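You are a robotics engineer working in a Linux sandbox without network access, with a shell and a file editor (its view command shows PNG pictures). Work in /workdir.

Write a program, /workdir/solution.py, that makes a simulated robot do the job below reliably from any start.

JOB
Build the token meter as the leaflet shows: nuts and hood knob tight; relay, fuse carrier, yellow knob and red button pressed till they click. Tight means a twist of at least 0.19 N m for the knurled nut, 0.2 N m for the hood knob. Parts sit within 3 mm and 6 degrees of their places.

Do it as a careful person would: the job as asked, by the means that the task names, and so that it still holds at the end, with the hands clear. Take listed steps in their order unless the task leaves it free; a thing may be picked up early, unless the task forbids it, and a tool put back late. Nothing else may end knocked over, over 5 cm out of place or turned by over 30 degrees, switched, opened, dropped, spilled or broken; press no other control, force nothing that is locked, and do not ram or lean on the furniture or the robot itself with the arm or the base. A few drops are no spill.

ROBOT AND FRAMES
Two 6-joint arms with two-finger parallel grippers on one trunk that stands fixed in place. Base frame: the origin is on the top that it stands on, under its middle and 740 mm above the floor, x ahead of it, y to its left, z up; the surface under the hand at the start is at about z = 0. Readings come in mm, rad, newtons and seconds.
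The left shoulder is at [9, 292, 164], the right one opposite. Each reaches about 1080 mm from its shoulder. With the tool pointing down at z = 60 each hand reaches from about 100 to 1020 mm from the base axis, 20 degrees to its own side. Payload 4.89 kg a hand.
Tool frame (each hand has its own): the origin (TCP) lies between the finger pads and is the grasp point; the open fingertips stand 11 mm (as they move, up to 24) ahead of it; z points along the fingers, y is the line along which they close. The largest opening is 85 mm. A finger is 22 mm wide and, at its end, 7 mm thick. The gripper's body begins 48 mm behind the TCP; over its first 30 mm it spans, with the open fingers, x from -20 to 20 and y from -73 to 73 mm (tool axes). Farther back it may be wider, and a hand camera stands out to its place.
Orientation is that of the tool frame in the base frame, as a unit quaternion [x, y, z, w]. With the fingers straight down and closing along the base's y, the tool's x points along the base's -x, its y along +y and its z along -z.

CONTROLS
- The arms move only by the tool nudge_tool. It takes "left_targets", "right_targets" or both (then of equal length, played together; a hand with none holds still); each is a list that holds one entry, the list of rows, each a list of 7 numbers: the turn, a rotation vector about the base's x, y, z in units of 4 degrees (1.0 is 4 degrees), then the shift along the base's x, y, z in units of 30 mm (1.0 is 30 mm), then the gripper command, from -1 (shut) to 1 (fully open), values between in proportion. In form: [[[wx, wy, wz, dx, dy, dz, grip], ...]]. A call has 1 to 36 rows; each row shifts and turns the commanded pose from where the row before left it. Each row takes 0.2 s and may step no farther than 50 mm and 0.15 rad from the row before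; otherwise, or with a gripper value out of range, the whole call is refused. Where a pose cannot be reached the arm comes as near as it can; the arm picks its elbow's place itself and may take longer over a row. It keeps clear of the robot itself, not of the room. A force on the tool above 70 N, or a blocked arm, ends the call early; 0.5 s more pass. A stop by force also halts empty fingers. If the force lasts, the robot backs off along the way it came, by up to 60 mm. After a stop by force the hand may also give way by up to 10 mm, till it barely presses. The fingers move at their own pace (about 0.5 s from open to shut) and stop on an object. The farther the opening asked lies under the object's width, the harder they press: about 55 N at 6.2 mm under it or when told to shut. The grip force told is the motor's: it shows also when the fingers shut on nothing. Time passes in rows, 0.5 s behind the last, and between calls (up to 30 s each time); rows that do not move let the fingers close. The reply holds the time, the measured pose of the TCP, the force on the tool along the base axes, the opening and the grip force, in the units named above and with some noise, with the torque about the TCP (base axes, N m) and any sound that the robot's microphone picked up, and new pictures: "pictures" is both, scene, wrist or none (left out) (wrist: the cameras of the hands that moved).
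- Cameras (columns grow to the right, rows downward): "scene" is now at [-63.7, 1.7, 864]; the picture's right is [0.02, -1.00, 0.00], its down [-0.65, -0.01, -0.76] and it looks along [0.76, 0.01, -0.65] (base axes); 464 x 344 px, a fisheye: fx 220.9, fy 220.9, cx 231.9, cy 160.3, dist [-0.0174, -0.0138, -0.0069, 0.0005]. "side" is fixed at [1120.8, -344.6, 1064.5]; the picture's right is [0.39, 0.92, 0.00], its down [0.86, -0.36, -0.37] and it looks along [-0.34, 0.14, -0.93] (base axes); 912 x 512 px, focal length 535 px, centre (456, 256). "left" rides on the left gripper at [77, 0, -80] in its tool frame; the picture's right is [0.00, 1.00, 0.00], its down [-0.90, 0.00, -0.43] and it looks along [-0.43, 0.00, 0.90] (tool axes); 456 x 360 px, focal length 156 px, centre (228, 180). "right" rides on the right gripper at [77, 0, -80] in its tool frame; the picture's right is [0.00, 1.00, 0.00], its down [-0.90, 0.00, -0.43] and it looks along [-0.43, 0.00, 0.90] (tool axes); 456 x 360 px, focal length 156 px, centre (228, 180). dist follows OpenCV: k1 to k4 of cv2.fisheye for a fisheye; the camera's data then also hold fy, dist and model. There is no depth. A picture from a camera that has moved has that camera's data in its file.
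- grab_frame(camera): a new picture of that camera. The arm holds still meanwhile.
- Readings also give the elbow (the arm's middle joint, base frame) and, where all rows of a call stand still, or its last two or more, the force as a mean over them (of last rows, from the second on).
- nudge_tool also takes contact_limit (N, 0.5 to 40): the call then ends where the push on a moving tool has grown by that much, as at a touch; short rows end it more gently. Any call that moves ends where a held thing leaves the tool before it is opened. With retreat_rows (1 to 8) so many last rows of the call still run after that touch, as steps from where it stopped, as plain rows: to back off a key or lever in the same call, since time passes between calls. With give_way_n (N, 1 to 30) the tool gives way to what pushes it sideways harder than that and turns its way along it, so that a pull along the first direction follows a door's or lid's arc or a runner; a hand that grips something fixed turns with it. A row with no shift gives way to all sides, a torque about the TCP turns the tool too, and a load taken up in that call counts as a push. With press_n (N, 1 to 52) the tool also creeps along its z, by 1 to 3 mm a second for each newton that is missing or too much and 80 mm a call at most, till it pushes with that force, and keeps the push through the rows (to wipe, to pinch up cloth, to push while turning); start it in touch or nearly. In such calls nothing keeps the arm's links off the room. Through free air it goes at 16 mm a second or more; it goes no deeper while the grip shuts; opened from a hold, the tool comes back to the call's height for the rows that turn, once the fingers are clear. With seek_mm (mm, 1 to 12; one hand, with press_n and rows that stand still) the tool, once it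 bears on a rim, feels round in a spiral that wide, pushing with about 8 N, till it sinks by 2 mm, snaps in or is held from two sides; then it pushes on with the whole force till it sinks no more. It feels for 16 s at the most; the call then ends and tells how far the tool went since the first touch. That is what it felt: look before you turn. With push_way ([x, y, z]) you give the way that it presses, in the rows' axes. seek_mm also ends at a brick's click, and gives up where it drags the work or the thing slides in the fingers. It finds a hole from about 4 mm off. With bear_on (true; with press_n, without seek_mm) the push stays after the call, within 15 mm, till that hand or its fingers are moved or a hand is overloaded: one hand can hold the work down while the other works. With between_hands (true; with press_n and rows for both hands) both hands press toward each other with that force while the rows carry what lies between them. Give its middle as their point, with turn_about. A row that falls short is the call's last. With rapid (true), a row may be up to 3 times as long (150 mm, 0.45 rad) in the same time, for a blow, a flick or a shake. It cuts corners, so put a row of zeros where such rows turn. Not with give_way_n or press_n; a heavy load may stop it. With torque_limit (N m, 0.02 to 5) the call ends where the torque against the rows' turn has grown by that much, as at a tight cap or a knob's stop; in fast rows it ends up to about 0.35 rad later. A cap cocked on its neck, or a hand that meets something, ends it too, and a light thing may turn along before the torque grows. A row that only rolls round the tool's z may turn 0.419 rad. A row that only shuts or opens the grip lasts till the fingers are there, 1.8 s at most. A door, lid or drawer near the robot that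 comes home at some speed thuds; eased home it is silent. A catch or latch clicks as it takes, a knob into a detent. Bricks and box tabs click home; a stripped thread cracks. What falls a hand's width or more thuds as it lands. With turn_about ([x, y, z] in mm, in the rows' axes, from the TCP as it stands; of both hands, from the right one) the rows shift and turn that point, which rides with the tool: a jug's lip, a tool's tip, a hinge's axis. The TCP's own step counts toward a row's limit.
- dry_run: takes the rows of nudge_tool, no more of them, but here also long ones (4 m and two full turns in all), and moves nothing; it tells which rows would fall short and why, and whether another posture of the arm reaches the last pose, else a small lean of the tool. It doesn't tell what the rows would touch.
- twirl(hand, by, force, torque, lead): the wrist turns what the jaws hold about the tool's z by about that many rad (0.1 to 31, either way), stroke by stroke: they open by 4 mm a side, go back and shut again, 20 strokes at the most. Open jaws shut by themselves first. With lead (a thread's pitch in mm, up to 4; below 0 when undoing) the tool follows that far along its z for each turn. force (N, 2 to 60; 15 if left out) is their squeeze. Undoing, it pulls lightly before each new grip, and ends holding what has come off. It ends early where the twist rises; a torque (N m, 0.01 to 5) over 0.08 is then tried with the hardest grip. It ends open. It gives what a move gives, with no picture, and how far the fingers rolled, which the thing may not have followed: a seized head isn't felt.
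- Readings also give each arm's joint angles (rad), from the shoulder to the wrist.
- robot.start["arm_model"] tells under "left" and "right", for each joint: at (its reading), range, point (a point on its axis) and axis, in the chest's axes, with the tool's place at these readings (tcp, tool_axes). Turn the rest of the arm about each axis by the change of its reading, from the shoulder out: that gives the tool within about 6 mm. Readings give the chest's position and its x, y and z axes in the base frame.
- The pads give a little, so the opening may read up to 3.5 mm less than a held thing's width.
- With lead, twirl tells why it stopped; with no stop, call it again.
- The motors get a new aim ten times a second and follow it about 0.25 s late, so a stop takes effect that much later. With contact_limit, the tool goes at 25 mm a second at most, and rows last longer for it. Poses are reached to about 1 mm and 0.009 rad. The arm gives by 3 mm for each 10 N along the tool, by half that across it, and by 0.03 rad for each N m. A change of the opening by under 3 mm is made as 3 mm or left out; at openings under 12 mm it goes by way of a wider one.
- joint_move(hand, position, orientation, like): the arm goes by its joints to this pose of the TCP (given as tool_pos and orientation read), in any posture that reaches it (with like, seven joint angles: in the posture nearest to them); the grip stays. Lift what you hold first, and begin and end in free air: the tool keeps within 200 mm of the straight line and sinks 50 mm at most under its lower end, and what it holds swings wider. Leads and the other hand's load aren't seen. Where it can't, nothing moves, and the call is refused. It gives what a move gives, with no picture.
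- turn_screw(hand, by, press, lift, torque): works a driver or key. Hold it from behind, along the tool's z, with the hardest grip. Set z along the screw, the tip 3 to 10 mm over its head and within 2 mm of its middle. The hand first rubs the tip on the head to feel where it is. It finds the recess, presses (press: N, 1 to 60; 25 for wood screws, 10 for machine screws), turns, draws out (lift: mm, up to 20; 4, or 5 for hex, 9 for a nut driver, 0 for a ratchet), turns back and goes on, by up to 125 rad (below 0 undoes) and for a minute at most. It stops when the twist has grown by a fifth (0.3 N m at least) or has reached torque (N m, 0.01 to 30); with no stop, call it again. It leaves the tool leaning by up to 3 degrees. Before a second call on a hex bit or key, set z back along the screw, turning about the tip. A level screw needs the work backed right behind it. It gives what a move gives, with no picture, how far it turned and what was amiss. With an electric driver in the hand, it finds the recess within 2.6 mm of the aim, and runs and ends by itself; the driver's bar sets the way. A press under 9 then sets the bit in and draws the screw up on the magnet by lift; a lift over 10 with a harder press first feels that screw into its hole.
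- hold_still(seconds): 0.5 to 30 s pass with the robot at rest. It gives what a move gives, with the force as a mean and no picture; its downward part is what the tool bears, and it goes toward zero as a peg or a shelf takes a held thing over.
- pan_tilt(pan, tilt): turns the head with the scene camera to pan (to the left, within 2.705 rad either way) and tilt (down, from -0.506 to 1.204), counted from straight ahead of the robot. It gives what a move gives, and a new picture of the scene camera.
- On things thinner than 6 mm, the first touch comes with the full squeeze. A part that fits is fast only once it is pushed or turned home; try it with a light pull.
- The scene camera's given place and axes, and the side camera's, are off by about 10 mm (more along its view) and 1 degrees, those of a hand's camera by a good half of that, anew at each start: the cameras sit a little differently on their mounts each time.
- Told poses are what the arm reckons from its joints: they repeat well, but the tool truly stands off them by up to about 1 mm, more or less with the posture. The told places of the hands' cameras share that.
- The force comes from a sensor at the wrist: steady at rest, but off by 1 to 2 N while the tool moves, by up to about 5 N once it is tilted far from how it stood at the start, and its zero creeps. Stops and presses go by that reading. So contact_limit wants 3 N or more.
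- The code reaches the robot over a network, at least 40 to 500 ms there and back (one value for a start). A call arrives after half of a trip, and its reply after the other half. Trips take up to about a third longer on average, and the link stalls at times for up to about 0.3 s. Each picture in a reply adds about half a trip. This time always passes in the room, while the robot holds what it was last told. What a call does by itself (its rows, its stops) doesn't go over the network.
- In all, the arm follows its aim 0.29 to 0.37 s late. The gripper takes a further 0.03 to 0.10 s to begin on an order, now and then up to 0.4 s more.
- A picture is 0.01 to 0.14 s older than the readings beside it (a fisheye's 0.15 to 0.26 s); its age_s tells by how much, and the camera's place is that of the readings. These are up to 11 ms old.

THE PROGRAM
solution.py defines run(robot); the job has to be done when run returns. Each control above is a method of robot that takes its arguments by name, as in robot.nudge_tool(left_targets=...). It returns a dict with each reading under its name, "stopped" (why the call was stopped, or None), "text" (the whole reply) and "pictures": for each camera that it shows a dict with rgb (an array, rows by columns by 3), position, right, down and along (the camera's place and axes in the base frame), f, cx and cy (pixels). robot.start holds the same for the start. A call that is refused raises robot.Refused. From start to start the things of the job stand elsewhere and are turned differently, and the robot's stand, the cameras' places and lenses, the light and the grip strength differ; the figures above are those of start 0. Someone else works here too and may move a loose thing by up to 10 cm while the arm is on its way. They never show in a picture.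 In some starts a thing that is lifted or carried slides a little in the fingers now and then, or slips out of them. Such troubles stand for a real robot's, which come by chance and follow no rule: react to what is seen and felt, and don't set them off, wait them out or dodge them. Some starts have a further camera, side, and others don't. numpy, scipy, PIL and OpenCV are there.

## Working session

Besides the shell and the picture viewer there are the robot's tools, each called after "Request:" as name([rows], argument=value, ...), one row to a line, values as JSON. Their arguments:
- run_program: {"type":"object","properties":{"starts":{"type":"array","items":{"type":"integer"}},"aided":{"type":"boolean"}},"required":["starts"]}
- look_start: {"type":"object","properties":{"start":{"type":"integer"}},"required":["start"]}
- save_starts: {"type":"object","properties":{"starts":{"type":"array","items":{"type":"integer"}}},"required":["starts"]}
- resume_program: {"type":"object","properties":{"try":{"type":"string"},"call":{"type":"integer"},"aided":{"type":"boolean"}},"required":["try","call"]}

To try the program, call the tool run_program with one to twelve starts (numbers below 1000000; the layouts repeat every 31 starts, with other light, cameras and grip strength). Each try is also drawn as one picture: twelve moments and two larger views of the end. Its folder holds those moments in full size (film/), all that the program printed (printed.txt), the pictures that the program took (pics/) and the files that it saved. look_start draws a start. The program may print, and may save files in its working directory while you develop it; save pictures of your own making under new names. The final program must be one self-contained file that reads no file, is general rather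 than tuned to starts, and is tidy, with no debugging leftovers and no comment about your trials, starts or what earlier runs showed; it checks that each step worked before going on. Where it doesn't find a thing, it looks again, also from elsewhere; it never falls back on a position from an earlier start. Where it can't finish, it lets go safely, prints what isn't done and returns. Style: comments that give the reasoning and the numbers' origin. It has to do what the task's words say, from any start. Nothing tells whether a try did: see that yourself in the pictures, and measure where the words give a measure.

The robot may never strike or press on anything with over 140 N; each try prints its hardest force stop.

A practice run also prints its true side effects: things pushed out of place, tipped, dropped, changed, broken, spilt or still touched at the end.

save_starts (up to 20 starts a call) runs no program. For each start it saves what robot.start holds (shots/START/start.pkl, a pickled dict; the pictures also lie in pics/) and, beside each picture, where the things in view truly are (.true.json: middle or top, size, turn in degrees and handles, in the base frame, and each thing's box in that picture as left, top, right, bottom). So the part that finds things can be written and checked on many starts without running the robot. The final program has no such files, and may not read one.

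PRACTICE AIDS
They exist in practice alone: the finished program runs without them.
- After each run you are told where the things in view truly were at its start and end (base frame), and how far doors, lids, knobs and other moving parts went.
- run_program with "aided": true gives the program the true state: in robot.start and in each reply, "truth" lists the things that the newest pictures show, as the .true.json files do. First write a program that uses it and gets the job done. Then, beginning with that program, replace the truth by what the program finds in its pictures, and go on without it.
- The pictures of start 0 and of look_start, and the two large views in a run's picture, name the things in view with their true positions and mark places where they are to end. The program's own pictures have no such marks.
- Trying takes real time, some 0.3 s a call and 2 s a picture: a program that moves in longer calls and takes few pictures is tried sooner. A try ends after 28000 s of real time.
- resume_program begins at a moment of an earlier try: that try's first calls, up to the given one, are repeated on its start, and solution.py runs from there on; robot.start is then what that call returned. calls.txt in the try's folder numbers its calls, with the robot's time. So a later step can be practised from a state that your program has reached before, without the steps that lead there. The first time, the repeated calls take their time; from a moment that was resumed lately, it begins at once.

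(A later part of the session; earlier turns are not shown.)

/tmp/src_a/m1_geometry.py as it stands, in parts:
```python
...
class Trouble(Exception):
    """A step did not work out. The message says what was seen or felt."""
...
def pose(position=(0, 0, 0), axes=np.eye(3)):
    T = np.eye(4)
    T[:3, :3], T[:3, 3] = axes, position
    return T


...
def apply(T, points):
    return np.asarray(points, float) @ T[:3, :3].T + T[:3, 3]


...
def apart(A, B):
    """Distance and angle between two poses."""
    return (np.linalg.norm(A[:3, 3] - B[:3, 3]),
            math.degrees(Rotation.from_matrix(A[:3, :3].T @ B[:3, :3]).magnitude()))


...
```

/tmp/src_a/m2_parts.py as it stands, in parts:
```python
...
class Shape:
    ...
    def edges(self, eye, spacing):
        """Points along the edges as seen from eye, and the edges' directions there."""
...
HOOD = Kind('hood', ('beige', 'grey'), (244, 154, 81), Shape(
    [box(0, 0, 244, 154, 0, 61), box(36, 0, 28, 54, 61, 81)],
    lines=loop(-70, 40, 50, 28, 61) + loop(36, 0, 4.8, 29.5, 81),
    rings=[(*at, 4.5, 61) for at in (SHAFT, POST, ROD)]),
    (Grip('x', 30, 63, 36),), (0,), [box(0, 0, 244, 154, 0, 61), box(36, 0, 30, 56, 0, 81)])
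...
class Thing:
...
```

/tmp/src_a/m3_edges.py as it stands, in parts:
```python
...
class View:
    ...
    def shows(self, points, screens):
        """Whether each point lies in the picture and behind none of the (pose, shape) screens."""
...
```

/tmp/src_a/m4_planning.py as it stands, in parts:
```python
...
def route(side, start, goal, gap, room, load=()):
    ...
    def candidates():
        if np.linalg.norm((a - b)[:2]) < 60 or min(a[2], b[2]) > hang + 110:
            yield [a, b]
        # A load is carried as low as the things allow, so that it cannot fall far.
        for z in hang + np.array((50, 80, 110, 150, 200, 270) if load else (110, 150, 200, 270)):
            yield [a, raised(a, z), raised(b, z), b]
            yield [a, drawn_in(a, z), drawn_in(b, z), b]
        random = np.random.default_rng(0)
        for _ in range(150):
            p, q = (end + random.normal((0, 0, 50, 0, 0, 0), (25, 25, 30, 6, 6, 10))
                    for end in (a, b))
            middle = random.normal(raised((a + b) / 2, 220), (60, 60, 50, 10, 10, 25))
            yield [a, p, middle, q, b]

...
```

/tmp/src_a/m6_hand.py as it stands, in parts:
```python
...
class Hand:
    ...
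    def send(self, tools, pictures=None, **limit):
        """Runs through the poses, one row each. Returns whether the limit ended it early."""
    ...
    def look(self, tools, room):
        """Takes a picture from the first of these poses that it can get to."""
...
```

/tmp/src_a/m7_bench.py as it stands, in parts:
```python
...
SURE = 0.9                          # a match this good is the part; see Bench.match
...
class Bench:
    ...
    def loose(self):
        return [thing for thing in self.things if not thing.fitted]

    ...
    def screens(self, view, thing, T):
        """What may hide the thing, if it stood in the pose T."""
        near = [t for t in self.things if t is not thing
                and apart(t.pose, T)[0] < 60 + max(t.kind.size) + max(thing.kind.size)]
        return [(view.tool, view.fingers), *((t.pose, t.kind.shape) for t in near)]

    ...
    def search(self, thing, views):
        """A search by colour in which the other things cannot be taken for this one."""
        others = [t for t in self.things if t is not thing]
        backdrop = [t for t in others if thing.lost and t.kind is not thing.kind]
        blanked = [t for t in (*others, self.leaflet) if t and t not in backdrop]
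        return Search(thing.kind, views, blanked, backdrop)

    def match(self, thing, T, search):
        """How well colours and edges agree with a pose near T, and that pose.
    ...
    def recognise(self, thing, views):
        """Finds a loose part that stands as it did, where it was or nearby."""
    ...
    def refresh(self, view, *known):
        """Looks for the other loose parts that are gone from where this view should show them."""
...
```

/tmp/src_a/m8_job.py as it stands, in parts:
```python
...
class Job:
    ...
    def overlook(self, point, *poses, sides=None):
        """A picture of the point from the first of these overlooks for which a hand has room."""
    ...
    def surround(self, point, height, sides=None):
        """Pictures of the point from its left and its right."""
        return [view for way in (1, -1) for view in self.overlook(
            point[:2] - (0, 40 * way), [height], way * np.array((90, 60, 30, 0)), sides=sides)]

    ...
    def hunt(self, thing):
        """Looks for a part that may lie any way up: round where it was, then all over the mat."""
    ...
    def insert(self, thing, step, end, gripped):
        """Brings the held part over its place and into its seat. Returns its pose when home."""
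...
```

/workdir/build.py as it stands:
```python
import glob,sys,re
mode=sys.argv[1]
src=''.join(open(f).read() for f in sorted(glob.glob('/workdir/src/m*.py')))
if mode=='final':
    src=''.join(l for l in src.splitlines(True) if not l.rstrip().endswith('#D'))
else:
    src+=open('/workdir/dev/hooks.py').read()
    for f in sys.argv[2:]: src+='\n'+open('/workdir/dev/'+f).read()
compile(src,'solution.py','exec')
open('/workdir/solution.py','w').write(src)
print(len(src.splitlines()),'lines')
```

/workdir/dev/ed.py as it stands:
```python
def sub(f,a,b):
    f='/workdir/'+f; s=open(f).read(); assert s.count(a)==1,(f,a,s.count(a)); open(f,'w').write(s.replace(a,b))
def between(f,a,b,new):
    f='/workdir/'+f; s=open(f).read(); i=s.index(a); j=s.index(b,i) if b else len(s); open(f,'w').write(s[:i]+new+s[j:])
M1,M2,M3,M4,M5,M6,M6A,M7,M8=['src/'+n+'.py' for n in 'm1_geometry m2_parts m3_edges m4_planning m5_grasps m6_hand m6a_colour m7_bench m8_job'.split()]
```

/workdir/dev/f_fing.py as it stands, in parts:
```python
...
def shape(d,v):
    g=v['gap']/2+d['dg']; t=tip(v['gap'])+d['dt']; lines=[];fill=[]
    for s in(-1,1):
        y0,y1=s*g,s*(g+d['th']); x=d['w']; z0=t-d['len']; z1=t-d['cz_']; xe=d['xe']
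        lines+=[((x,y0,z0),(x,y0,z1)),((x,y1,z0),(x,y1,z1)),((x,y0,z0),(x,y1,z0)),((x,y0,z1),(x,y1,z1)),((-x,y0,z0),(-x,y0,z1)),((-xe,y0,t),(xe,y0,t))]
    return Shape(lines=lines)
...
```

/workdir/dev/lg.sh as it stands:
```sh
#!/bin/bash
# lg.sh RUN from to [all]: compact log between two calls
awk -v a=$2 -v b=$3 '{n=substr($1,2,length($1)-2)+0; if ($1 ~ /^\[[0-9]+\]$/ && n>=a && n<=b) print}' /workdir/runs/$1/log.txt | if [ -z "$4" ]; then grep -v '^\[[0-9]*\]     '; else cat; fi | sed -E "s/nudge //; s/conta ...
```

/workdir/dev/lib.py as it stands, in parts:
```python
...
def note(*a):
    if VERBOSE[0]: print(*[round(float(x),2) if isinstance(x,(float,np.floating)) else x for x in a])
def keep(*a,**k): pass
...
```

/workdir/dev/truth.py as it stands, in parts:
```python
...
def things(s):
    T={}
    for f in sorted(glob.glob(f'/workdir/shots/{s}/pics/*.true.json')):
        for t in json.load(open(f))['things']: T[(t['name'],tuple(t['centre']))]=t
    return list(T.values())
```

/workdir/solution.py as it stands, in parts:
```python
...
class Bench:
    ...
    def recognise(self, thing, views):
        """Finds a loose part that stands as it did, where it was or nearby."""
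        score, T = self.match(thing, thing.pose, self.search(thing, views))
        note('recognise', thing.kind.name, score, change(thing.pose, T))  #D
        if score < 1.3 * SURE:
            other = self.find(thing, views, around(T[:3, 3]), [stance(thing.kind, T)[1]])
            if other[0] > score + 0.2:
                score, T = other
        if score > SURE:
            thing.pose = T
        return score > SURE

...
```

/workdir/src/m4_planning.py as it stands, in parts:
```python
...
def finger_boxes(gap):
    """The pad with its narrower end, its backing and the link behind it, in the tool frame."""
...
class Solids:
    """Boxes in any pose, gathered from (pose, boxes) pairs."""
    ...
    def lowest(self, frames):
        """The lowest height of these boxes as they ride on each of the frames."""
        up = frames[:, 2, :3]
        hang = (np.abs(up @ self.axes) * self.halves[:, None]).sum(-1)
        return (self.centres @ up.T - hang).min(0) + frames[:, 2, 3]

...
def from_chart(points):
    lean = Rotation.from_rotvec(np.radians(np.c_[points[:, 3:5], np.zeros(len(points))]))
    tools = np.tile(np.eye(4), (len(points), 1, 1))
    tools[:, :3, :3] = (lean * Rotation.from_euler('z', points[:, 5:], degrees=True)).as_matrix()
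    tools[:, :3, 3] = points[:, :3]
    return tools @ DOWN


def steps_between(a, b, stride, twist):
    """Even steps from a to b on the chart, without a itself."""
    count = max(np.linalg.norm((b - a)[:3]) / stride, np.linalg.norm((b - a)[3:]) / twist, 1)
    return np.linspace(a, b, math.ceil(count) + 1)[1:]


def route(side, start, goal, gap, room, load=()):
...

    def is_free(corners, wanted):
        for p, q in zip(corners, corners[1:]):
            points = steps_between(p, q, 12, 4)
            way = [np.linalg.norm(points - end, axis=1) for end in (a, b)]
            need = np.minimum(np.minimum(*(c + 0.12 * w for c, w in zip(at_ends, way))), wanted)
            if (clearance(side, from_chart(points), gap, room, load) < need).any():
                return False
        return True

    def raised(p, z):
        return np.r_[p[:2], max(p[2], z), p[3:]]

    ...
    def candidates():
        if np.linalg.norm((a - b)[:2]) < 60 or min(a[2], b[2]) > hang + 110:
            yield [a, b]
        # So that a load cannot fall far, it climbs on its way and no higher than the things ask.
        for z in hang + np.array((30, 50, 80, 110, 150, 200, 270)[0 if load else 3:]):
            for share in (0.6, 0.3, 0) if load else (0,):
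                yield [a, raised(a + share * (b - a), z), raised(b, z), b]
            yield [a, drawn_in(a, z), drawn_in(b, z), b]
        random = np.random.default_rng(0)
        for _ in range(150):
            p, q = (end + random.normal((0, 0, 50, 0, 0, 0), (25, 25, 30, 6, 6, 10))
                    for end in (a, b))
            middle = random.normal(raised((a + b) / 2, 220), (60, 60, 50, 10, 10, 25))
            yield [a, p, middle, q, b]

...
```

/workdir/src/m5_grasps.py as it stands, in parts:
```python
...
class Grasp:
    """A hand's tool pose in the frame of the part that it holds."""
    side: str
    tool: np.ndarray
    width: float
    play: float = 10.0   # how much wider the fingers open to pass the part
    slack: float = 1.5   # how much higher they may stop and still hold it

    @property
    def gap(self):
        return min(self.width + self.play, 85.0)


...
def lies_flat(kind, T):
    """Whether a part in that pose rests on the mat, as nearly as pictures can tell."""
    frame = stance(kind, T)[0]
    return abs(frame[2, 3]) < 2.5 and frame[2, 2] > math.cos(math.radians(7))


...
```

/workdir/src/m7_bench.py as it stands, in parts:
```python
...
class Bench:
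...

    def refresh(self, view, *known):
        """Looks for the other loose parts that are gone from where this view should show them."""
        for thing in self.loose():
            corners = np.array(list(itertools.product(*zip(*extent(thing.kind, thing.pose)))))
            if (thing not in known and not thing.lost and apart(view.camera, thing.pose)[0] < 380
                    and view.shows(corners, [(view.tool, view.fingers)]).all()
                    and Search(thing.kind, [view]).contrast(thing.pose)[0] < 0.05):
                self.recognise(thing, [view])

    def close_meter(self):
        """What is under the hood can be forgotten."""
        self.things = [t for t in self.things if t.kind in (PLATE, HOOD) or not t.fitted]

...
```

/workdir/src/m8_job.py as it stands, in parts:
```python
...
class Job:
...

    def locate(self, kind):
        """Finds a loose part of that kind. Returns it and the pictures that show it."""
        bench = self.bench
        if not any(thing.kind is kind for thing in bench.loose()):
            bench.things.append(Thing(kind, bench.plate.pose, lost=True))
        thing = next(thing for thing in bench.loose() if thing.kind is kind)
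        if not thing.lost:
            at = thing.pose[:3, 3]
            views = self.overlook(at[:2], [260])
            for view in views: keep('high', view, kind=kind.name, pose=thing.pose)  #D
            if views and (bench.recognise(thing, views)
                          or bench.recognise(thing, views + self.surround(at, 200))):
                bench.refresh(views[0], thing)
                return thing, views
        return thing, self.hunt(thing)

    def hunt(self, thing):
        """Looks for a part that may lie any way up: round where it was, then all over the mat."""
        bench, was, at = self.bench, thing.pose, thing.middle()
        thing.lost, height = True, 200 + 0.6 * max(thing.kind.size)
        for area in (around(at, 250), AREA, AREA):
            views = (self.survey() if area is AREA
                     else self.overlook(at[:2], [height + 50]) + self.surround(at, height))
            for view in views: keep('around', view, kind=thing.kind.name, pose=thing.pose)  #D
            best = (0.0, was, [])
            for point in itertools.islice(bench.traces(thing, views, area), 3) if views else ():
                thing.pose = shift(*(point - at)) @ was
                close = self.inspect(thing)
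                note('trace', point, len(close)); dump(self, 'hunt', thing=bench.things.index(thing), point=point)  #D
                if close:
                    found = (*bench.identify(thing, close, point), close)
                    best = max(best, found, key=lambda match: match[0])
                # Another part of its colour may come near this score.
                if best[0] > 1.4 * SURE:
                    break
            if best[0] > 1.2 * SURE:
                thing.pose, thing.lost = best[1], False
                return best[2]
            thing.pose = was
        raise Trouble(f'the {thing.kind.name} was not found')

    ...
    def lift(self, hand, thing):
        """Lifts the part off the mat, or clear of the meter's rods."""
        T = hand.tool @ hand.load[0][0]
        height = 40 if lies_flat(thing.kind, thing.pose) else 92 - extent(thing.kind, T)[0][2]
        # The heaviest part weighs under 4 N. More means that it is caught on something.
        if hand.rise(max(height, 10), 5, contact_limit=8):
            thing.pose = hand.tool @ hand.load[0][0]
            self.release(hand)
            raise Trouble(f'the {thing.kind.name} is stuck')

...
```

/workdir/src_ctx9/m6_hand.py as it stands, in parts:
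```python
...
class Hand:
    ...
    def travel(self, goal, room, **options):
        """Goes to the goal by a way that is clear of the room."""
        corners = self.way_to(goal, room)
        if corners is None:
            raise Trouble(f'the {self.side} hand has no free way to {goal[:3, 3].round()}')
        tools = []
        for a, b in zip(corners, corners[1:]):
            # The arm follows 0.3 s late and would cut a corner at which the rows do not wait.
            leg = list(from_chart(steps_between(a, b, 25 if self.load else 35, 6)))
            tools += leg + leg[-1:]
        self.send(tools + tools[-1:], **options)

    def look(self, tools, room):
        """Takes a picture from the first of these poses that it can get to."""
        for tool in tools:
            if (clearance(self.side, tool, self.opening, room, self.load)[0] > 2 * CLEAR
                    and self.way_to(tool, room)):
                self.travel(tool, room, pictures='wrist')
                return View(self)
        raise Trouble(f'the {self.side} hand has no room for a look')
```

```bash
cd /workdir && cp /tmp/src_a/m5_grasps.py /tmp/src_a/m4_planning.py src/ && python3 - <<'E'
import sys; sys.path.insert(0,'dev')
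from ed import *
sub(M4,"    def is_free(corners, wanted):","    def is_free(corners, wanted, growth=0.12):")
sub(M4,"need = np.minimum(np.minimum(*(c + 0.12 * w for c, w in zip(at_ends, way))), wanted)",
       "need = np.minimum(np.minimum(*(c + growth * w for c, w in zip(at_ends, way))), wanted)")
sub(M4,"""        # A load is carried as low as the things allow, so that it cannot fall far.
        for z in hang + np.array((50, 80, 110, 150, 200, 270) if load else (110, 150, 200, 270)):
            yield [a, raised(a, z), raised(b, z), b]
""","""        # So that a load cannot fall far, it climbs on its way and no higher than the things ask.
        for z in hang + np.array((30, 50, 80, 110, 150, 200, 270)[0 if load else 3:]):
            for top in (raised(a + share * (b - a), z) for share in (0.6, 0.3) if load):
                if is_free([a, top], 20, 0.4):
                    yield [a, top, raised(b, z), b]
            yield [a, raised(a, z), raised(b, z), b]
""")
sub(M5,"    slack: float = 1.5   # how much higher they may stop and still hold it","    slack: float = 4.0   # how much higher they may stop and still hold it")
between(M6,"""        tools = []
        for a, b in zip(corners""","""    def look(""",'''        legs = [list(from_chart(steps_between(a, b, 25 if self.load else 35, 6)))
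                for a, b in zip(corners, corners[1:])]
        # The arm follows 0.3 s late and would cut a corner at which the rows do not wait.
        tools = [tool for leg in legs for tool in leg + leg[-1:]] + legs[-1][-1:]
        # A thing may have been moved under the goal, so the last of a descent goes by touch.
        hanging = Solids([(np.eye(4), finger_boxes(self.opening)), *self.load])
        low = sum(hanging.lowest(np.array(legs[-1])) < HOOD.size[2])
        if not low or corners[-1][2] > corners[-2][2]:
            self.send(tools, **options)
            return
        self.send(tools[:-low - 2])
        if self.send(tools[-low - 2:], contact_limit=15, **options):
            raise Trouble(f'the {self.side} hand met something on its way')

''')
between(M7,"    def refresh(","    def close_meter",'''    def missing(self, view):
        """The loose parts that are not where this view should show them."""
        for thing in self.loose():
            T, size = thing.pose, max(thing.kind.size)
            outline = apply(T, thing.kind.shape.edges(np.zeros(3), 5)[0])
            # A large part that was moved still covers some of its old place, so it must score more.
            if (not thing.lost and apart(view.camera, T)[0] < 350 + size
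                    and view.shows(outline, self.screens(view, thing, T)).mean() > 0.5
                    and self.match(thing, T, self.search(thing, [view]))[0] < SURE + size / 600):
                yield thing

''')
between(M8,"    def locate(self, kind):","    def hunt(",'''    def sight(self, thing):
        """Pictures of a part that stands as it did, where it was or nearby. Else it is lost."""
        bench, at = self.bench, thing.pose[:3, 3]
        views = self.overlook(at[:2], [260])
        for view in views: keep('high', view, kind=thing.kind.name, pose=thing.pose)  #D
        thing.lost = not (views and (bench.recognise(thing, views)
                                     or bench.recognise(thing, views + self.surround(at, 200))))
        return views

    def check_round(self, thing, views):
        """Looks for the neighbours that are gone from their places; they may be in the way now."""
        for other in self.bench.missing(views[0]) if views else ():
            if other is not thing:
                note('MISSING', other.kind.name)  #D
                self.sight(other)

    def locate(self, kind):
        """Finds a loose part of that kind. Returns it and the pictures that show it."""
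        bench = self.bench
        if not any(thing.kind is kind for thing in bench.loose()):
            bench.things.append(Thing(kind, bench.plate.pose, lost=True))
        thing = next(thing for thing in bench.loose() if thing.kind is kind)
        views = [] if thing.lost else self.sight(thing)
        if thing.lost:
            return thing, self.hunt(thing)
        self.check_round(thing, views)
        return thing, views

''')
sub(M8,"""            best = (0.0, was, [])
""","""            self.check_round(thing, views)
            best = (0.0, was, [])
""")
sub(M8,"height = 40 if lies_flat(thing.kind, thing.pose) else","height = 20 if lies_flat(thing.kind, thing.pose) else")
E
export OMP_NUM_THREADS=1 OPENBLAS_NUM_THREADS=1; cd dev; time (python3 ex.py 0 16 20 & python3 ex.py 16 31 20; wait)
```

```text
exposure 0.224 transfers 25.4 mean height 50.0 noroute 0
exposure 0.198 transfers 25.0625 mean height 49.0 noroute 0
real	3m46.383s
user	6m57.350s
sys	0m4.430s
```

```bash
cd /workdir && python3 build.py dev
```

```text
2166 lines
```

Request:
run_program(starts=[123,130])

```text
start 123: the program ran to its end; ended at 2559 s after 874 calls; force stops 0; side effects: none; picture: runs/025_start123/film.png
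truly, at the start (base frame, mm): timer board middle [580.0, -651.0, 13.0], turned 85.0 degrees; transformer middle [805.0, -496.0, 16.0], turned 165.0 degrees; token track middle [939.0, -434.0, 12.0], turned 73.0 degrees; gauge rail middle [762.0, -88.0, 6.0], turned -75.0 degrees; round magnet middle [752.0, -444.0, 9.0], turned 75.0 degrees; track cover middle [946.0, -246.0, 9.0], turned 124.0 degrees; cash cup middle [918.0, -568.0, 20.0], turned -82.0 degrees; meter hood middle [783.0, 96.0, 41.0], turned -127.0 degrees; relay middle [779.0, -552.0, 10.0], turned 93.0 degrees; fuse carrier middle [809.0, -647.0, 6.0], turned -105.0 degrees; knurled nut middle [915.0, -145.0, 8.0], turned 8.0 degrees; knurled nut middle [987.0, -89.0, 8.0], turned 20.0 degrees; hood knob middle [1004.0, 19.0, 9.0], turned 8.0 degrees; minutes knob middle [982.0, -656.0, 9.0], turned 94.0 degrees; return button middle [886.0, -85.0, 9.0], turned -92.0 degrees; meter leaflet middle [495.0, -304.0, 133.0], turned 90.0 degrees
truly, at the end (base frame, mm): timer board middle [746.0, -321.0, 29.0], turned 90.0 degrees; transformer middle [827.0, -340.0, 24.0], turned -90.0 degrees; token track middle [747.0, -195.0, 20.0], turned 90.0 degrees; gauge rail middle [760.0, -203.0, 25.0], turned -91.0 degrees; round magnet middle [738.0, -183.0, 22.0], turned 169.0 degrees; track cover middle [748.0, -195.0, 41.0], turned 90.0 degrees; cash cup middle [827.0, -188.0, 28.0], turned -90.0 degrees; meter hood middle [786.0, -250.0, 49.0], turned 90.0 degrees; relay middle [827.0, -295.0, 24.0], turned 89.0 degrees; fuse carrier middle [827.0, -258.0, 23.0], turned -90.0 degrees; knurled nut middle [739.0, -155.0, 43.0], turned 73.0 degrees; knurled nut middle [755.0, -235.0, 43.0], turned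 106.0 degrees; hood knob middle [785.0, -275.0, 78.0], turned 72.0 degrees; minutes knob middle [785.0, -338.0, 80.0], turned 167.0 degrees; return button middle [788.0, -150.0, 80.0], turned -14.0 degrees; meter leaflet middle [495.0, -304.0, 133.0], turned 90.0 degrees
fuse carrier: the fuse carrier does not click
knurled nut: the knurled nut has slid in the fingers
hood: the fingers met something over the hood
The token meter is built.

start 130: the program ran to its end; ended at 3124 s after 1075 calls; force stops 0; side effects: none; picture: runs/025_start130/film.png
truly, at the start (base frame, mm): timer board middle [922.0, -349.0, 13.0], turned 179.0 degrees; transformer middle [813.0, -549.0, 16.0], turned 62.0 degrees; token track middle [792.0, -331.0, 12.0], turned 17.0 degrees; gauge rail middle [905.0, -192.0, 6.0], turned -125.0 degrees; track cover middle [979.0, 51.0, 9.0], turned -75.0 degrees; cash cup middle [916.0, -549.0, 20.0], turned 82.0 degrees; meter hood middle [692.0, 220.0, 41.0], turned -17.0 degrees; relay middle [983.0, -451.0, 10.0], turned -180.0 degrees; fuse carrier middle [666.0, -186.0, 6.0], turned 47.0 degrees; knurled nut middle [991.0, -42.0, 8.0], turned -76.0 degrees; knurled nut middle [873.0, 66.0, 8.0], turned -157.0 degrees; hood knob middle [643.0, -88.0, 9.0], turned -84.0 degrees; minutes knob middle [658.0, -347.0, 9.0], turned -119.0 degrees; return button middle [917.0, 237.0, 9.0], turned 16.0 degrees; meter leaflet middle [501.0, -237.0, 133.0], turned 89.0 degrees
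truly, at the end (base frame, mm): timer board middle [746.0, -222.0, 29.0], turned 91.0 degrees; transformer middle [828.0, -241.0, 24.0], turned 90.0 degrees; token track middle [747.0, -97.0, 20.0], turned 90.0 degrees; gauge rail middle [760.0, -104.0, 25.0], turned -90.0 degrees; track cover middle [747.0, -97.0, 41.0], turned -89.0 degrees; cash cup middle [827.0, -90.0, 28.0], turned 91.0 degrees; meter hood middle [786.0, -152.0, 49.0], turned 91.0 degrees; relay middle [828.0, -196.0, 24.0], turned 91.0 degrees; fuse carrier middle [827.0, -159.0, 24.0], turned -90.0 degrees; knurled nut middle [755.0, -137.0, 43.0], turned 8.0 degrees; knurled nut middle [738.0, -57.0, 43.0], turned -76.0 degrees; hood knob middle [785.0, -176.0, 78.0], turned -46.0 degrees; minutes knob middle [786.0, -239.0, 80.0], turned -30.0 degrees; return button middle [787.0, -51.0, 80.0], turned 100.0 degrees; meter leaflet middle [501.0, -237.0, 133.0], turned 89.0 degrees
relay: the relay does not click
fuse carrier: the fuse carrier does not click
hood: the hood has slid in the fingers
The token meter is built.
```

```bash
cd /workdir; grep -A3 "MISSING" runs/025_*/log.txt | grep -v "    nudge" | cut -c1-170; n=$(grep "met something" runs/025_start123/log.txt | sed 's/\[\([0-9]*\)\].*/\1/'); dev/lg.sh 025_start123 $((n-12)) $((n+25)) all | cut -c1-170
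```

```text
runs/025_start123/log.txt:[258] MISSING track cover
runs/025_start123/log.txt-[259] recognise track cover 1.56 [-0.73 -2.52  0.13 -0.    0.    0.09]
runs/025_start123/log.txt-[259] plan magnet right 0 14 True 10.0 [ 752.92 -444.63   -0.     -0.     -0.     -6.  ] [ 739.62 -183.59   13.29    0.      0.     89.05]
[685] l 17 t 2025.1 [494.4, 447.8, 379.3] F [1.1, -0.3, 1.1] gap 85.2 0.0 
[686] r 16 {pic} t 2029.3 [834.1, -252.1, 178.8] F [-0.6, 0.1, -0.5] gap 85.2 0.1 
[687] r 17 {pic} t 2033.9 [790.2, -240.4, 118.5] F [-0.3, 0.2, -0.1] gap 85.2 0.0 
[688] r 32 {pic} t 2041.4 [789.7, -264.1, 118.5] F [-0.6, 0.4, 0.2] gap 85.2 0.0 
[689] r 36 t 2049.8 [749.7, -231.9, 136.9] F [-0.3, -0.1, -0.5] gap 85.2 0.0 
[690] r 6 {pic} t 2052.0 [745.9, -228.1, 138.4] F [0.1, 0.1, -0.1] gap 85.2 0.0 
[690] meter [ 0.26 0.23 -0.17 -0.06] 0.76
[690] meter [ 0.62 -0.04 -0.12 0.02 -0.29 0.55 -0.06 0.02 -0.59 0. ] 0.77
[690] plan hood right 10 30 True 10.0 [ 779.73 102.21 -0.23 0. 0. -129.23] [ 785.65 -250.65 8. 0. 0. 89.89]
[691] r 13 {pic} t 2056.6 [701.6, 119.6, 124.2] F [-0.4, -0.3, -0.4] gap 85.2 0.1 
[691] close [ 0.6 2.19 0.4 0. -0. -0.25] 0.5
[692] r 2 t 2058.4 [701.7, 119.4, 124.3] F [-0.5, -0.6, -0.3] gap 60.4 0.1 
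[693] r 9 {pic} t 2061.2 [759.3, 71.4, 126.9] F [-0.5, 0.1, 0.0] gap 60.4 0.1 
[693] above [-0.04 -0.11 0.09 0. 0. 0.04] 0.47
[694] r 1 t 2062.9 [759.3, 71.5, 126.9] F [-0.9, 0.2, -0.3] gap 40.4 0.1 
[695] r 1 t 2064.0 [756.9, 73.9, 127.6] F [-0.4, -0.1, 0.0] gap 40.4 0.1 
[696] r 1 t 2065.2 [755.7, 74.4, 127.9] F [-0.3, -0.5, 0.2] gap 40.4 0.0 
[697] r 20 {'cl': 5} t 2069.0 [755.8, 74.3, 105.9] F [0.3, -0.3, 1.3] gap 40.4 0.0 TOUCH 
[697] TROUBLE the fingers met something over the hood
[698] r 10 {'cl': 15} t 2071.9 [755.8, 74.3, 156.0] F [-0.3, 0.1, -1.1] gap 40.4 0.1 
[699] r 26 t 2078.2 [564.0, -602.6, 340.3] F [-0.8, 0.8, -0.6] gap 40.4 0.0 
[700] l 15 {pic} t 2082.2 [797.5, 116.1, 315.2] F [1.3, -0.5, 0.2] gap 85.2 0.2 
[701] l 11 {pic} t 2085.5 [775.7, 92.5, 265.0] F [1.6, -0.3, 0.5] gap 85.2 0.0 
[702] l 32 {pic} t 2093.1 [775.2, 104.8, 264.9] F [1.5, -0.4, -0.2] gap 85.2 0.1 
[702] lead [770.98 94.46 24.25] 0.75
[703] l 18 {pic} t 2098.5 [670.2, 94.0, 301.7] F [2.9, -1.2, -0.9] gap 85.2 0.0 
[704] l 13 {pic} t 2102.3 [718.1, 11.1, 301.6] F [1.7, -0.9, -1.0] gap 85.2 0.0 
[705] l 36 t 2110.8 [772.8, 97.6, 276.7] F [0.7, -1.0, 1.0] gap 85.2 0.0 
[706] l 2 {pic} t 2112.2 [772.6, 97.5, 276.8] F [0.5, -0.8, 1.2] gap 85.2 0.0 
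[707] l 13 {pic} t 2115.9 [766.2, 188.9, 302.0] F [1.0, -1.3, 1.2] gap 85.2 0.1 
[707] trace [770.98 94.46 24.25] 4
[707] identify hood 1.86 [ 770.98 91.98 -0.72 -0. 0. -129.09] [0. 0. 1.]
[708] l 18 t 2149.8 [495.7, 447.8, 378.6] F [1.2, -0.6, -0.1] gap 85.2 0.1 
[709] r 16 {pic} t 2154.0 [834.3, -252.4, 180.8] F [-0.3, 0.0, -0.2] gap 85.2 0.0 
[710] r 17 {pic} t 2158.5 [789.4, -240.3, 120.8] F [-0.1, 0.3, -0.5] gap 85.2 0.0 
[711] r 32 {pic} t 2166.1 [789.1, -264.0, 120.6] F [-0.4, -0.2, -0.4] gap 85.2 0.2 
[712] r 36 t 2174.5 [749.5, -231.9, 139.3] F [-0.5, -0.2, -0.9] gap 85.2 0.1 
[713] r 6 {pic} t 2176.7 [745.1, -228.5, 141.0] F [-0.3, -0.1, -0.6] gap 85.2 0.1 
[713] meter [-0.14 -0.08 0. -0.01] 0.81
[713] meter [ 0.49 -0.43 -0.13 -0.12 -0.16 0.19 -0.01 -0. -0.24 -0. ] 0.82
[713] plan hood right 0 30 True 10.0 [ 770.98 91.98 -0.72 -0. 0. -129.09] [ 785.74 -250.8 8. 0. 0. 89.66]
[714] r 12 {pic} t 2180.9 [699.7, 102.5, 136.8] F [-0.3, -0.1, -0.6] gap 85.2 0.0 
[714] close [-1.49 2.39 1. 0. 0. -0.58] 0.92
[715] r 2 t 2182.7 [699.9, 102.1, 136.8] F [-0.8, 0.2, -0.6] gap 60.0 0.1 
[716] r 8 {pic} t 2185.3 [753.4, 61.3, 127.9] F [-0.8, -0.3, -0.7] gap 60.0 0.0 
[716] above [-0.29 0.08 -0.08 -0. 0. 0.02] 0.86
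[717] r 1 t 2187.0 [753.4, 61.4, 127.9] F [-0.4, 0.1, -0.8] gap 40.0 0.1 
[718] r 1 t 2188.2 [752.1, 63.8, 127.1] F [-0.1, -0.3, -1.1] gap 40.0 0.0 
[719] r 1 t 2189.4 [750.8, 64.4, 126.7] F [-0.6, 0.0, -0.3] gap 40.0 0.1 
[720] r 20 {'cl': 5} t 2194.4 [750.7, 64.2, 87.2] F [-0.3, 0.1, -0.3] gap 40.0 0.1 
[721] r 2 {pic} t 2196.0 [750.8, 64.2, 87.4] F [-1.4, -0.1, -0.7] gap 30.0 62.0 
[722] r 4 {'cl': 8} t 2197.9 [750.7, 63.9, 106.3] F [-0.5, -0.5, -3.6] gap 30.0 61.9 
```

```bash
cd /workdir && grep "hood \|hood$" runs/025_start123/log.txt | grep -v knob | cut -c1-170; for r in runs/02[035]_*; do grep -A3 "plan hood [rl]" $r/log.txt | grep " close " | awk '{printf "%s ", $NF}'; done; echo; python3 - <<'E'
import re,glob,collections,numpy as np
S=collections.defaultdict(list)
for f in glob.glob('/workdir/runs/02[035]_*/log.txt'):
    k=None
    for l in open(f):
        m=re.match(r'\[\d+\] plan (\D+?) (right|left)',l)
        if m: k=m[1]
        m=re.match(r'\[\d+\] (close|above) \[.*\] ([\d.]+)',l)
        if m: S[k,m[1]].append(float(m[2]))
for k in sorted(S): print(k,len(S[k]),np.quantile(S[k],[0,.05,.2,.5]).round(2))
E
```

```text
[13] find hood [np.float64(2.06), np.float64(2.06), np.float64(1.88), np.float64(1.87)] [ 781.92   96.67   -0.86    0.      0.   -126.31]
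[627] STEP 11 hood
[684] recognise hood 1.63 [-3.17 -5.05  0.62  0.   -0.   -2.93]
[690] plan hood right 10 30 True 10.0 [ 779.73  102.21   -0.23    0.      0.   -129.23] [ 785.65 -250.65    8.      0.      0.     89.89]
[697] TROUBLE the fingers met something over the hood
[707] identify hood 1.86 [ 770.98   91.98   -0.72   -0.      0.   -129.09] [0. 0. 1.]
[713] plan hood right 0 30 True 10.0 [ 770.98   91.98   -0.72   -0.      0.   -129.09] [ 785.74 -250.8     8.      0.      0.     89.66]
[729] part hood [ 0.78 -0.41 -0.05] 0.94
0.93 0.94 0.87 0.94 0.82 0.83 0.91 0.93 0.9 0.84 0.88 0.94 0.95 0.93 0.91 0.89 0.87 0.89 0.91 0.92 0.67 0.66 0.85 0.96 0.5 0.92 0.92 0.76 0.71 0.68 0.73 
('cash cup', 'above') 28 [0.32 0.34 0.44 0.54]
('cash cup', 'close') 28 [0.32 0.36 0.45 0.52]
('fuse carrier', 'above') 99 [0.62 0.67 0.74 0.81]
('fuse carrier', 'close') 100 [0.   0.6  0.7  0.78]
('gauge rail', 'above') 34 [0.48 0.52 0.62 0.78]
('gauge rail', 'close') 34 [0.48 0.52 0.61 0.74]
('hood', 'above') 31 [0.47 0.62 0.73 0.86]
('hood', 'close') 31 [0.5  0.66 0.76 0.89]
('hood knob', 'above') 33 [0.3  0.35 0.5  0.68]
('hood knob', 'close') 33 [0.33 0.35 0.54 0.63]
('knurled nut', 'above') 69 [0.24 0.43 0.77 0.82]
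('knurled nut', 'close') 69 [0.28 0.4  0.69 0.77]
('magnet', 'above') 30 [0.44 0.52 0.63 0.74]
('magnet', 'close') 30 [0.39 0.51 0.58 0.67]
('red button', 'above') 43 [0.44 0.56 0.63 0.7 ]
('red button', 'close') 43 [0.43 0.5  0.62 0.7 ]
('relay', 'above') 83 [0.29 0.46 0.6  0.72]
('relay', 'close') 83 [0.38 0.49 0.61 0.71]
('timer board', 'above') 25 [0.56 0.59 0.72 0.81]
('timer board', 'close') 25 [0.53 0.56 0.7  0.79]
('token track', 'above') 29 [0.75 0.78 0.85 0.9 ]
('token track', 'close') 29 [0.76 0.78 0.83 0.88]
('track cover', 'above') 40 [0.43 0.72 0.81 0.9 ]
('track cover', 'close') 40 [0.45 0.69 0.81 0.9 ]
('transformer', 'above') 35 [0.59 0.59 0.64 0.71]
('transformer', 'close') 35 [0.51 0.54 0.66 0.75]
('yellow knob', 'above') 20 [0.73 0.73 0.84 0.87]
('yellow knob', 'close') 20 [0.72 0.73 0.8  0.81]
```

```bash
cd /workdir && python3 - <<'E'
import sys; sys.path.insert(0,'dev')
from ed import *
sub(M7,"        if score < 1.3 * SURE:\n","        # The hood's long edges still match well after a shift along them.\n        if score < (2 if thing.kind is HOOD else 1.3) * SURE:\n")
E
rm -rf src_ctx10; cp -r src src_ctx10; python3 build.py final; awk 'length>100' solution.py; python3 -m pyflakes solution.py 2>&1 | head; sed -n 1,335p solution.py
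```

```text
2087 lines
python3.13: No module named pyflakes
"""Builds the token meter in the leaflet's order, guided by the hand cameras and the wrist forces.

Lengths are in mm, angles in degrees, forces in N. A pose is a 4 x 4 matrix.
"""
import contextlib
import dataclasses
import functools
import itertools
import math
import re

import cv2
import numpy as np
from scipy.spatial.transform import Rotation


class Trouble(Exception):
    """A step did not work out. The message says what was seen or felt."""


class Slipped(Trouble):
    """The part fell out of the fingers."""


# ---------------------------------------------------------------- geometry

def pose(position=(0, 0, 0), axes=np.eye(3)):
    T = np.eye(4)
    T[:3, :3], T[:3, 3] = axes, position
    return T


def turn(axis, angle):
    return pose(axes=Rotation.from_euler(axis, angle, degrees=True).as_matrix())


def shift(x=0.0, y=0.0, z=0.0):
    return pose((x, y, z))


def flat(x, y, yaw=0.0, z=0.0):
    return shift(x, y, z) @ turn('z', yaw)


def nudged(T, step):
    """T shifted along its own axes by step[:3] and turned about them by step[3:]."""
    return T @ pose(step[:3], Rotation.from_rotvec(np.radians(step[3:])).as_matrix())


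def change(A, B):
    """The step by which A is nudged to B."""
    T = inv(A) @ B
    return np.r_[T[:3, 3], Rotation.from_matrix(T[:3, :3]).as_rotvec(degrees=True)]


def inv(T):
    return np.linalg.inv(T)


def apply(T, points):
    return np.asarray(points, float) @ T[:3, :3].T + T[:3, 3]


def unit(v):
    return v / np.maximum(np.linalg.norm(v, axis=-1, keepdims=True), 1e-9)


def yaw_of(T):
    return math.degrees(math.atan2(T[1, 0], T[0, 0]))


def apart(A, B):
    """Distance and angle between two poses."""
    return (np.linalg.norm(A[:3, 3] - B[:3, 3]),
            math.degrees(Rotation.from_matrix(A[:3, :3].T @ B[:3, :3]).magnitude()))


def box(x, y, size_x, size_y, z0, z1):
    """An upright box, as its lowest and its highest corner."""
    return (x - size_x / 2, y - size_y / 2, z0, x + size_x / 2, y + size_y / 2, z1)


def loop(x, y, size_x, size_y, z):
    """The four sides of a level rectangle."""
    corners = [(x + i * size_x / 2, y + j * size_y / 2, z)
               for i, j in ((-1, -1), (1, -1), (1, 1), (-1, 1))]
    return [(corners[k - 1], corners[k]) for k in range(4)]


def box_lines(b):
    outline = ((b[0] + b[3]) / 2, (b[1] + b[4]) / 2, b[3] - b[0], b[4] - b[1])
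    low, high = loop(*outline, b[2]), loop(*outline, b[5])
    return low + high + [(a[0], c[0]) for a, c in zip(low, high)]


def walls(x, y, size_x, size_y, thick, z0, z1):
    """The four boxes that make an open frame."""
    dx, dy = (size_x - thick) / 2, (size_y - thick) / 2
    return ([box(x + s * dx, y, thick, size_y, z0, z1) for s in (-1, 1)]
            + [box(x, y + s * dy, size_x, thick, z0, z1) for s in (-1, 1)])


# ---------------------------------------------------------------- the parts

class Shape:
    """What a camera can see of a thing.

    boxes and upright rods (x, y, radius, z0, z1) are solids with sharp edges; fill are boxes that
    only hide; lines and level rings (x, y, radius, z) are further edges.
    """

    def __init__(self, boxes=(), rods=(), lines=(), rings=(), fill=()):
        self.boxes = np.array([*boxes, *fill], float).reshape(-1, 6)
        self.rods = np.array(rods, float).reshape(-1, 5)
        self.lines = np.array([*(line for b in boxes for line in box_lines(b)), *lines], float)
        self.rings = [*rings, *((x, y, r, z) for x, y, r, *ends in rods for z in ends)]

    def edges(self, eye, spacing):
        """Points along the edges as seen from eye, and the edges' directions there."""
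        lines = list(self.lines)
        for x, y, r, *ends in self.rods:
            d = eye[:2] - (x, y)
            if np.hypot(*d) > 1.2 * r:
                for s in (-1, 1):
                    a = math.atan2(d[1], d[0]) + s * math.acos(r / np.hypot(*d))
                    lines.append(np.array([(x + r * math.cos(a), y + r * math.sin(a), z)
                                           for z in ends]))
        points, tangents = [], []
        for a, b in lines:
            count = round(np.linalg.norm(b - a) / spacing)
            points.append(np.linspace(a, b, count + 2)[1:-1])
            tangents.append(np.tile(unit(b - a), (count, 1)))
        for x, y, r, z in self.rings:
            a = np.linspace(0, 2 * np.pi, max(8, round(2 * np.pi * r / spacing)), endpoint=False)
            points.append(np.c_[x + r * np.cos(a), y + r * np.sin(a), 0 * a + z])
            tangents.append(np.c_[-np.sin(a), np.cos(a), 0 * a])
        return np.vstack(points), np.vstack(tangents)

    def depths(self, eye, rays, grow=0.0):
        """After how many of its lengths each ray meets each solid, grown by that much."""
        rays = np.where(np.abs(rays) < 1e-9, 1e-9, rays)[:, None]
        a, b = (self.boxes[:, :3] - grow - eye) / rays, (self.boxes[:, 3:] + grow - eye) / rays
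        centres = self.rods[:, :2] - eye[:2]
        level = (rays[..., :2] ** 2).sum(-1)
        middle = (rays[..., :2] * centres).sum(-1) / level
        miss = ((centres ** 2).sum(-1) - (self.rods[:, 2] + grow) ** 2) / level
        half = np.sqrt(np.maximum(middle ** 2 - miss, 0))
        c, d = ((self.rods[:, k] + s * grow - eye[2]) / rays[..., 2] for k, s in ((3, -1), (4, 1)))
        enter = np.c_[np.minimum(a, b).max(-1), np.maximum(middle - half, np.minimum(c, d))]
        leave = np.c_[np.maximum(a, b).min(-1), np.minimum(middle + half, np.maximum(c, d))]
        return np.where(np.maximum(enter, 0) < leave, enter, np.inf)

    def hides(self, eye, points, grow=-0.15):
        """Whether the solids stand between the eye and each point."""
        return (self.depths(eye, points - eye, grow) < 1).any(-1)


@dataclasses.dataclass(frozen=True)
class Grip:
    """Fingers that close along an axis of the part, with their tips so high above its foot."""
    axis: str
    width: float
    tips: float
    x: float = 0.0
    y: float = 0.0


@dataclasses.dataclass(eq=False)
class Kind:
    """A kind of part. Its frame lies in the middle of its foot, as it stands in the meter."""
    name: str
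    paints: tuple           # that of the shape's first solid, and that of the others
    size: tuple
    shape: Shape
    grips: tuple = ()       # the first one leaves room for the fingers inside the meter
    turns: tuple = (0, 180)  # yaws at which it is the same
    bulk: list = None       # boxes to keep clear of

    def __post_init__(self):
        self.bulk = self.bulk or [box(0, 0, *self.size[:2], 0, self.size[2])]

    def coats(self):
        """Each paint with boxes round the solids that wear it."""
        rods = [box(x, y, 2 * r, 2 * r, *ends) for x, y, r, *ends in self.shape.rods]
        solids = [*self.shape.boxes, *rods]
        return zip(self.paints, (solids[:1], solids[1:]))


def block(name, paint, size, tips):
    """A plug-in block with a lead-in bevel round its foot."""
    x, y, z = size
    lines = loop(0, 0, x - 2.4, y - 2.4, 0)
    return Kind(name, (paint, paint), size, Shape([box(0, 0, x, y, 1.2, z)], lines=lines),
                (Grip('x', x, tips), Grip('y', y, tips)))


def cylinder(name, paint, width, tips=5):
    """A round part, 18 mm high."""
    return Kind(name, (paint, paint), (width, width, 18), Shape(rods=[(0, 0, width / 2, 0, 18)]),
                (Grip('y', width, tips),), ROUND)


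ROUND = tuple(range(0, 360, 15))
STUDS = ((15, 30), (95, 46))
SHAFT, POST, ROD = (-88, 0), (-25, 0), (100, -3)
RIMS = ((-90, -42, 40.4, 34.4), (-45, -42, 24.2, 30.2), (-8, -42, 16.2, 28.2))
STANDOFFS = ((-104, 56), (-36, 56), (-104, 24), (-36, 24))
PEGS = [box(i * 115.3, j * 70.2, 5.6, 5.6, 8, 19.6) for i in (-1, 1) for j in (-1, 1)]

PLATE = Kind('back plate', ('grey', 'grey'), (248, 158, 8), Shape(
    [box(0, 0, 248, 158, 0, 8), *PEGS],
    [(*at, 4.15, 8, 16) for at in STANDOFFS] + [(*at, 1.8, 16, 22.5) for at in STANDOFFS[:3]]
    + [(*at, 3, 8, 48) for at in STUDS]
    + [(*SHAFT, 6.6, 8, 16), (*SHAFT, 3, 16, 84), (*POST, 3.7, 8, 64), (*POST, 3, 64, 82),
       (*ROD, 6.2, 8, 14), (*ROD, 3, 14, 84)],
    [line for x, y, a, b in RIMS
     for line in box_lines(box(x, y, a, b, 8, 16)) + loop(x, y, a - 3, b - 3, 16)],
    fill=[wall for rim in RIMS for wall in walls(*rim, 1.5, 8, 16)]),
    turns=(0,),
    bulk=[box(0, 0, 248, 158, 0, 8), *PEGS, *(box(*rim, 0, 16) for rim in RIMS),
          *(box(*at, 8, 8, 0, 22) for at in STANDOFFS), *(box(*at, 8, 8, 0, 50) for at in STUDS),
          *(box(*at, 8, 8, 0, 86) for at in (SHAFT, POST, ROD))])

TRANSFORMER = Kind('transformer', ('black', 'yellow'), (36, 30, 32), Shape(
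    [box(0, 0, 36, 30, 0, 26)], lines=loop(0, 0, 18, 29.5, 32),
    fill=[box(0, 0, 18, 29.5, 26, 31.5)]), (Grip('x', 36, 11), Grip('y', 30, 14)))
BOARD = Kind('timer board', ('green', 'black'), (80, 44, 26), Shape(
    [box(0, 0, 80, 44, 0, 2), box(0, 0, 41, 21, 2, 26), box(-31.3, 0, 9, 14, 2, 4)],
    [(31, -5, 2.5, 2, 11), (31, -13, 2.5, 2, 11)],
    rings=[(x + 70, y - 40, 2.8, 2) for x, y in STANDOFFS[:3]]),
    (Grip('x', 42, 13), Grip('y', 21, 10)), (0,),
    [box(0, 0, 80, 44, 0, 3), box(0, 0, 42, 21, 0, 26), box(31, -9, 5, 13, 0, 11)])
RELAY = block('relay', 'blue', (20, 26, 32), 19)
FUSE = block('fuse carrier', 'red', (12, 24, 30), 16)
BLOCKS = (RELAY, FUSE)
TRACK = Kind('token track', ('white', 'white'), (100, 42, 24), Shape(
    [box(0, 0, 60, 42, 0, 12), box(-40, 0, 20, 42, 0, 24), box(40, 0, 20, 42, 0, 24)],
    [(-18, -12, 2, 12, 19), (4, -12, 2, 12, 19)],
    rings=[(-40, -8, 3.5, 24), (40, 8, 3.5, 24), (12, 9, 7.5, 12)]),
    (Grip('y', 42, 2), Grip('x', 20, 14, 40), Grip('x', 20, 14, -40)), (0,),
    [box(0, 0, 100, 42, 0, 12), box(-40, 0, 20, 42, 0, 24), box(40, 0, 20, 42, 0, 24),
     box(-18, -12, 4, 4, 12, 19), box(4, -12, 4, 4, 12, 19)])
MAGNET = cylinder('magnet', 'black', 14, 8.5)
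RAIL = Kind('gauge rail', ('brass', 'brass'), (36, 12, 11), Shape(
    [box(0, 0, 36, 12, 0, 11)], rings=[(x, 0, 2.4, z) for x in (-11, 11) for z in (0, 11)]),
    (Grip('y', 12, 2), Grip('x', 36, 2)))
COVER = Kind('track cover', ('orange', 'veiled'), (100, 42, 18), Shape(
    [box(0, 0, 28, 12, 4, 18)], lines=loop(0, 0, 100, 42, 4),
    rings=[(-40, -8, 3.5, 4), (40, 8, 3.5, 4)]),
    (Grip('y', 12, 6), Grip('x', 28, 6)),
    bulk=[box(0, 0, 100, 42, 0, 4), box(0, 0, 28, 12, 0, 18)])
NUT = Kind('knurled nut', ('black', 'brass'), (24.8, 24.8, 15), Shape(
    rods=[(0, 0, 3.4, -0.1, 15.1), (0, 0, 12.2, 6, 15), (0, 0, 7, 0, 6)]),
    (Grip('y', 24.8, 7),), ROUND, [box(0, 0, 24.8, 24.8, 6, 15), box(0, 0, 14, 14, 0, 6)])
CUP = Kind('cash cup', ('green', 'green'), (80, 44, 40), Shape(
    lines=box_lines(box(0, 0, 80, 44, 0, 40)) + loop(0, 0, 76, 40, 40),
    fill=[box(0, 0, 80, 44, 0, 2), *walls(0, 0, 80, 44, 2, 0, 40)]),
    (Grip('y', 44, 15), Grip('y', 44, 26), Grip('x', 80, 24)))
HOOD = Kind('hood', ('beige', 'grey'), (244, 154, 81), Shape(
    [box(0, 0, 244, 154, 0, 61), box(36, 0, 28, 54, 61, 81)],
    lines=loop(-70, 40, 50, 28, 61) + loop(36, 0, 4.8, 29.5, 81),
    rings=[(*at, 4.5, 61) for at in (SHAFT, POST, ROD)]),
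    (Grip('x', 30, 63, 36),), (0,), [box(0, 0, 244, 154, 0, 61), box(36, 0, 30, 56, 0, 81)])
HOOD_KNOB = cylinder('hood knob', 'black', 26.6)
BUTTON = cylinder('red button', 'red', 18)
MINUTES_KNOB = cylinder('yellow knob', 'yellow', 24.4)
KNOBS = (HOOD_KNOB, BUTTON, MINUTES_KNOB)

# The leaflet is an A3 board that leans back by 30 degrees from the front edge of a flat foot.
LEAFLET_BOARD = shift(97, 0, 7) @ turn('y', -30)
LEAFLET = Kind('leaflet', ('grey', 'grey'), (198, 420, 265), Shape(
    [box(0, 0, 198, 420, 0, 5)],
    lines=[apply(LEAFLET_BOARD @ turn('y', -90), side) for side in loop(148.5, 0, 297, 420, 0)],
    fill=[box(91 - 0.577 * z, 0, 12, 412, z - 16, z) for z in range(18, 265, 20)]),
    turns=(0,), bulk=[box(0, 0, 198, 420, 0, 6), box(-25, 0, 120, 256, 0, 90)])

# A charger with four tall handsets stands before the trunk. The boxes are 100 mm wider than it
# is, since the robot does not always stand at the same place along the table.
FURNITURE = [box(140, -15, 200, 360, 0, 125), box(192, -15, 40, 324, 0, 242),
             box(185, 42, 50, 210, 0, 292)]


@dataclasses.dataclass(eq=False)
class Thing:
    kind: Kind
    pose: np.ndarray
    fitted: bool = False
    lost: bool = False   # it may lie any way up, somewhere near that pose

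    def solids(self, spare=0):
        board = [(shift(z=spare) @ self.pose @ LEAFLET_BOARD, [box(-1, 0, 6, 424, 0, 298)])]
        return [(self.pose, self.kind.bulk), *(board if self.kind is LEAFLET else [])]

    def middle(self):
        return apply(self.pose, (0, 0, self.kind.size[2] / 2))


@dataclasses.dataclass
class Step:
    """A part and its place in the frame of its base.

    The part is clear of its seat when it is entry above that place. Lowered gently, it has found
    the seat if it comes nearer than engaged; on the seat's rim it stops at least 2 mm higher.
    """
    kind: Kind
    place: np.ndarray
    entry: float
    engaged: float = 2.5
    finish: str = 'set'
    base: Kind = PLATE


# The leaflet's order. The magnet goes before the rail, which would leave the fingers no room.
STEPS = [
    Step(TRANSFORMER, shift(-90, -42, 8), 8),
    Step(BOARD, shift(-70, 40, 16), 8),
    Step(RELAY, shift(-45, -42, 8), 9, 10.5, 'click'),
    Step(FUSE, shift(-8, -42, 8), 9, 10.5, 'click'),
    Step(TRACK, shift(55, 38, 8), 41),
    Step(MAGNET, shift(12, 9, 5), 7, base=TRACK),
    Step(RAIL, shift(-7, -12, 12), 8, base=TRACK),
    Step(COVER, shift(55, 38, 32), 17),
    Step(NUT, shift(*STUDS[0], 36), 12, 8, 'screw'),
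    Step(NUT, shift(*STUDS[1], 36), 12, 8, 'screw'),
    Step(CUP, shift(62, -42, 8), 5, 2),
    Step(HOOD, shift(0, 0, 8), 20),
    Step(HOOD_KNOB, shift(*POST, 69), 13, 7.6, 'screw'),
    Step(BUTTON, shift(*ROD, 71), 13, 9.5, 'click'),
    Step(MINUTES_KNOB, shift(*SHAFT, 71), 13, 9.5, 'click'),
]


# ---------------------------------------------------------------- fitting edges in pictures

def sample(image, pixels):
```

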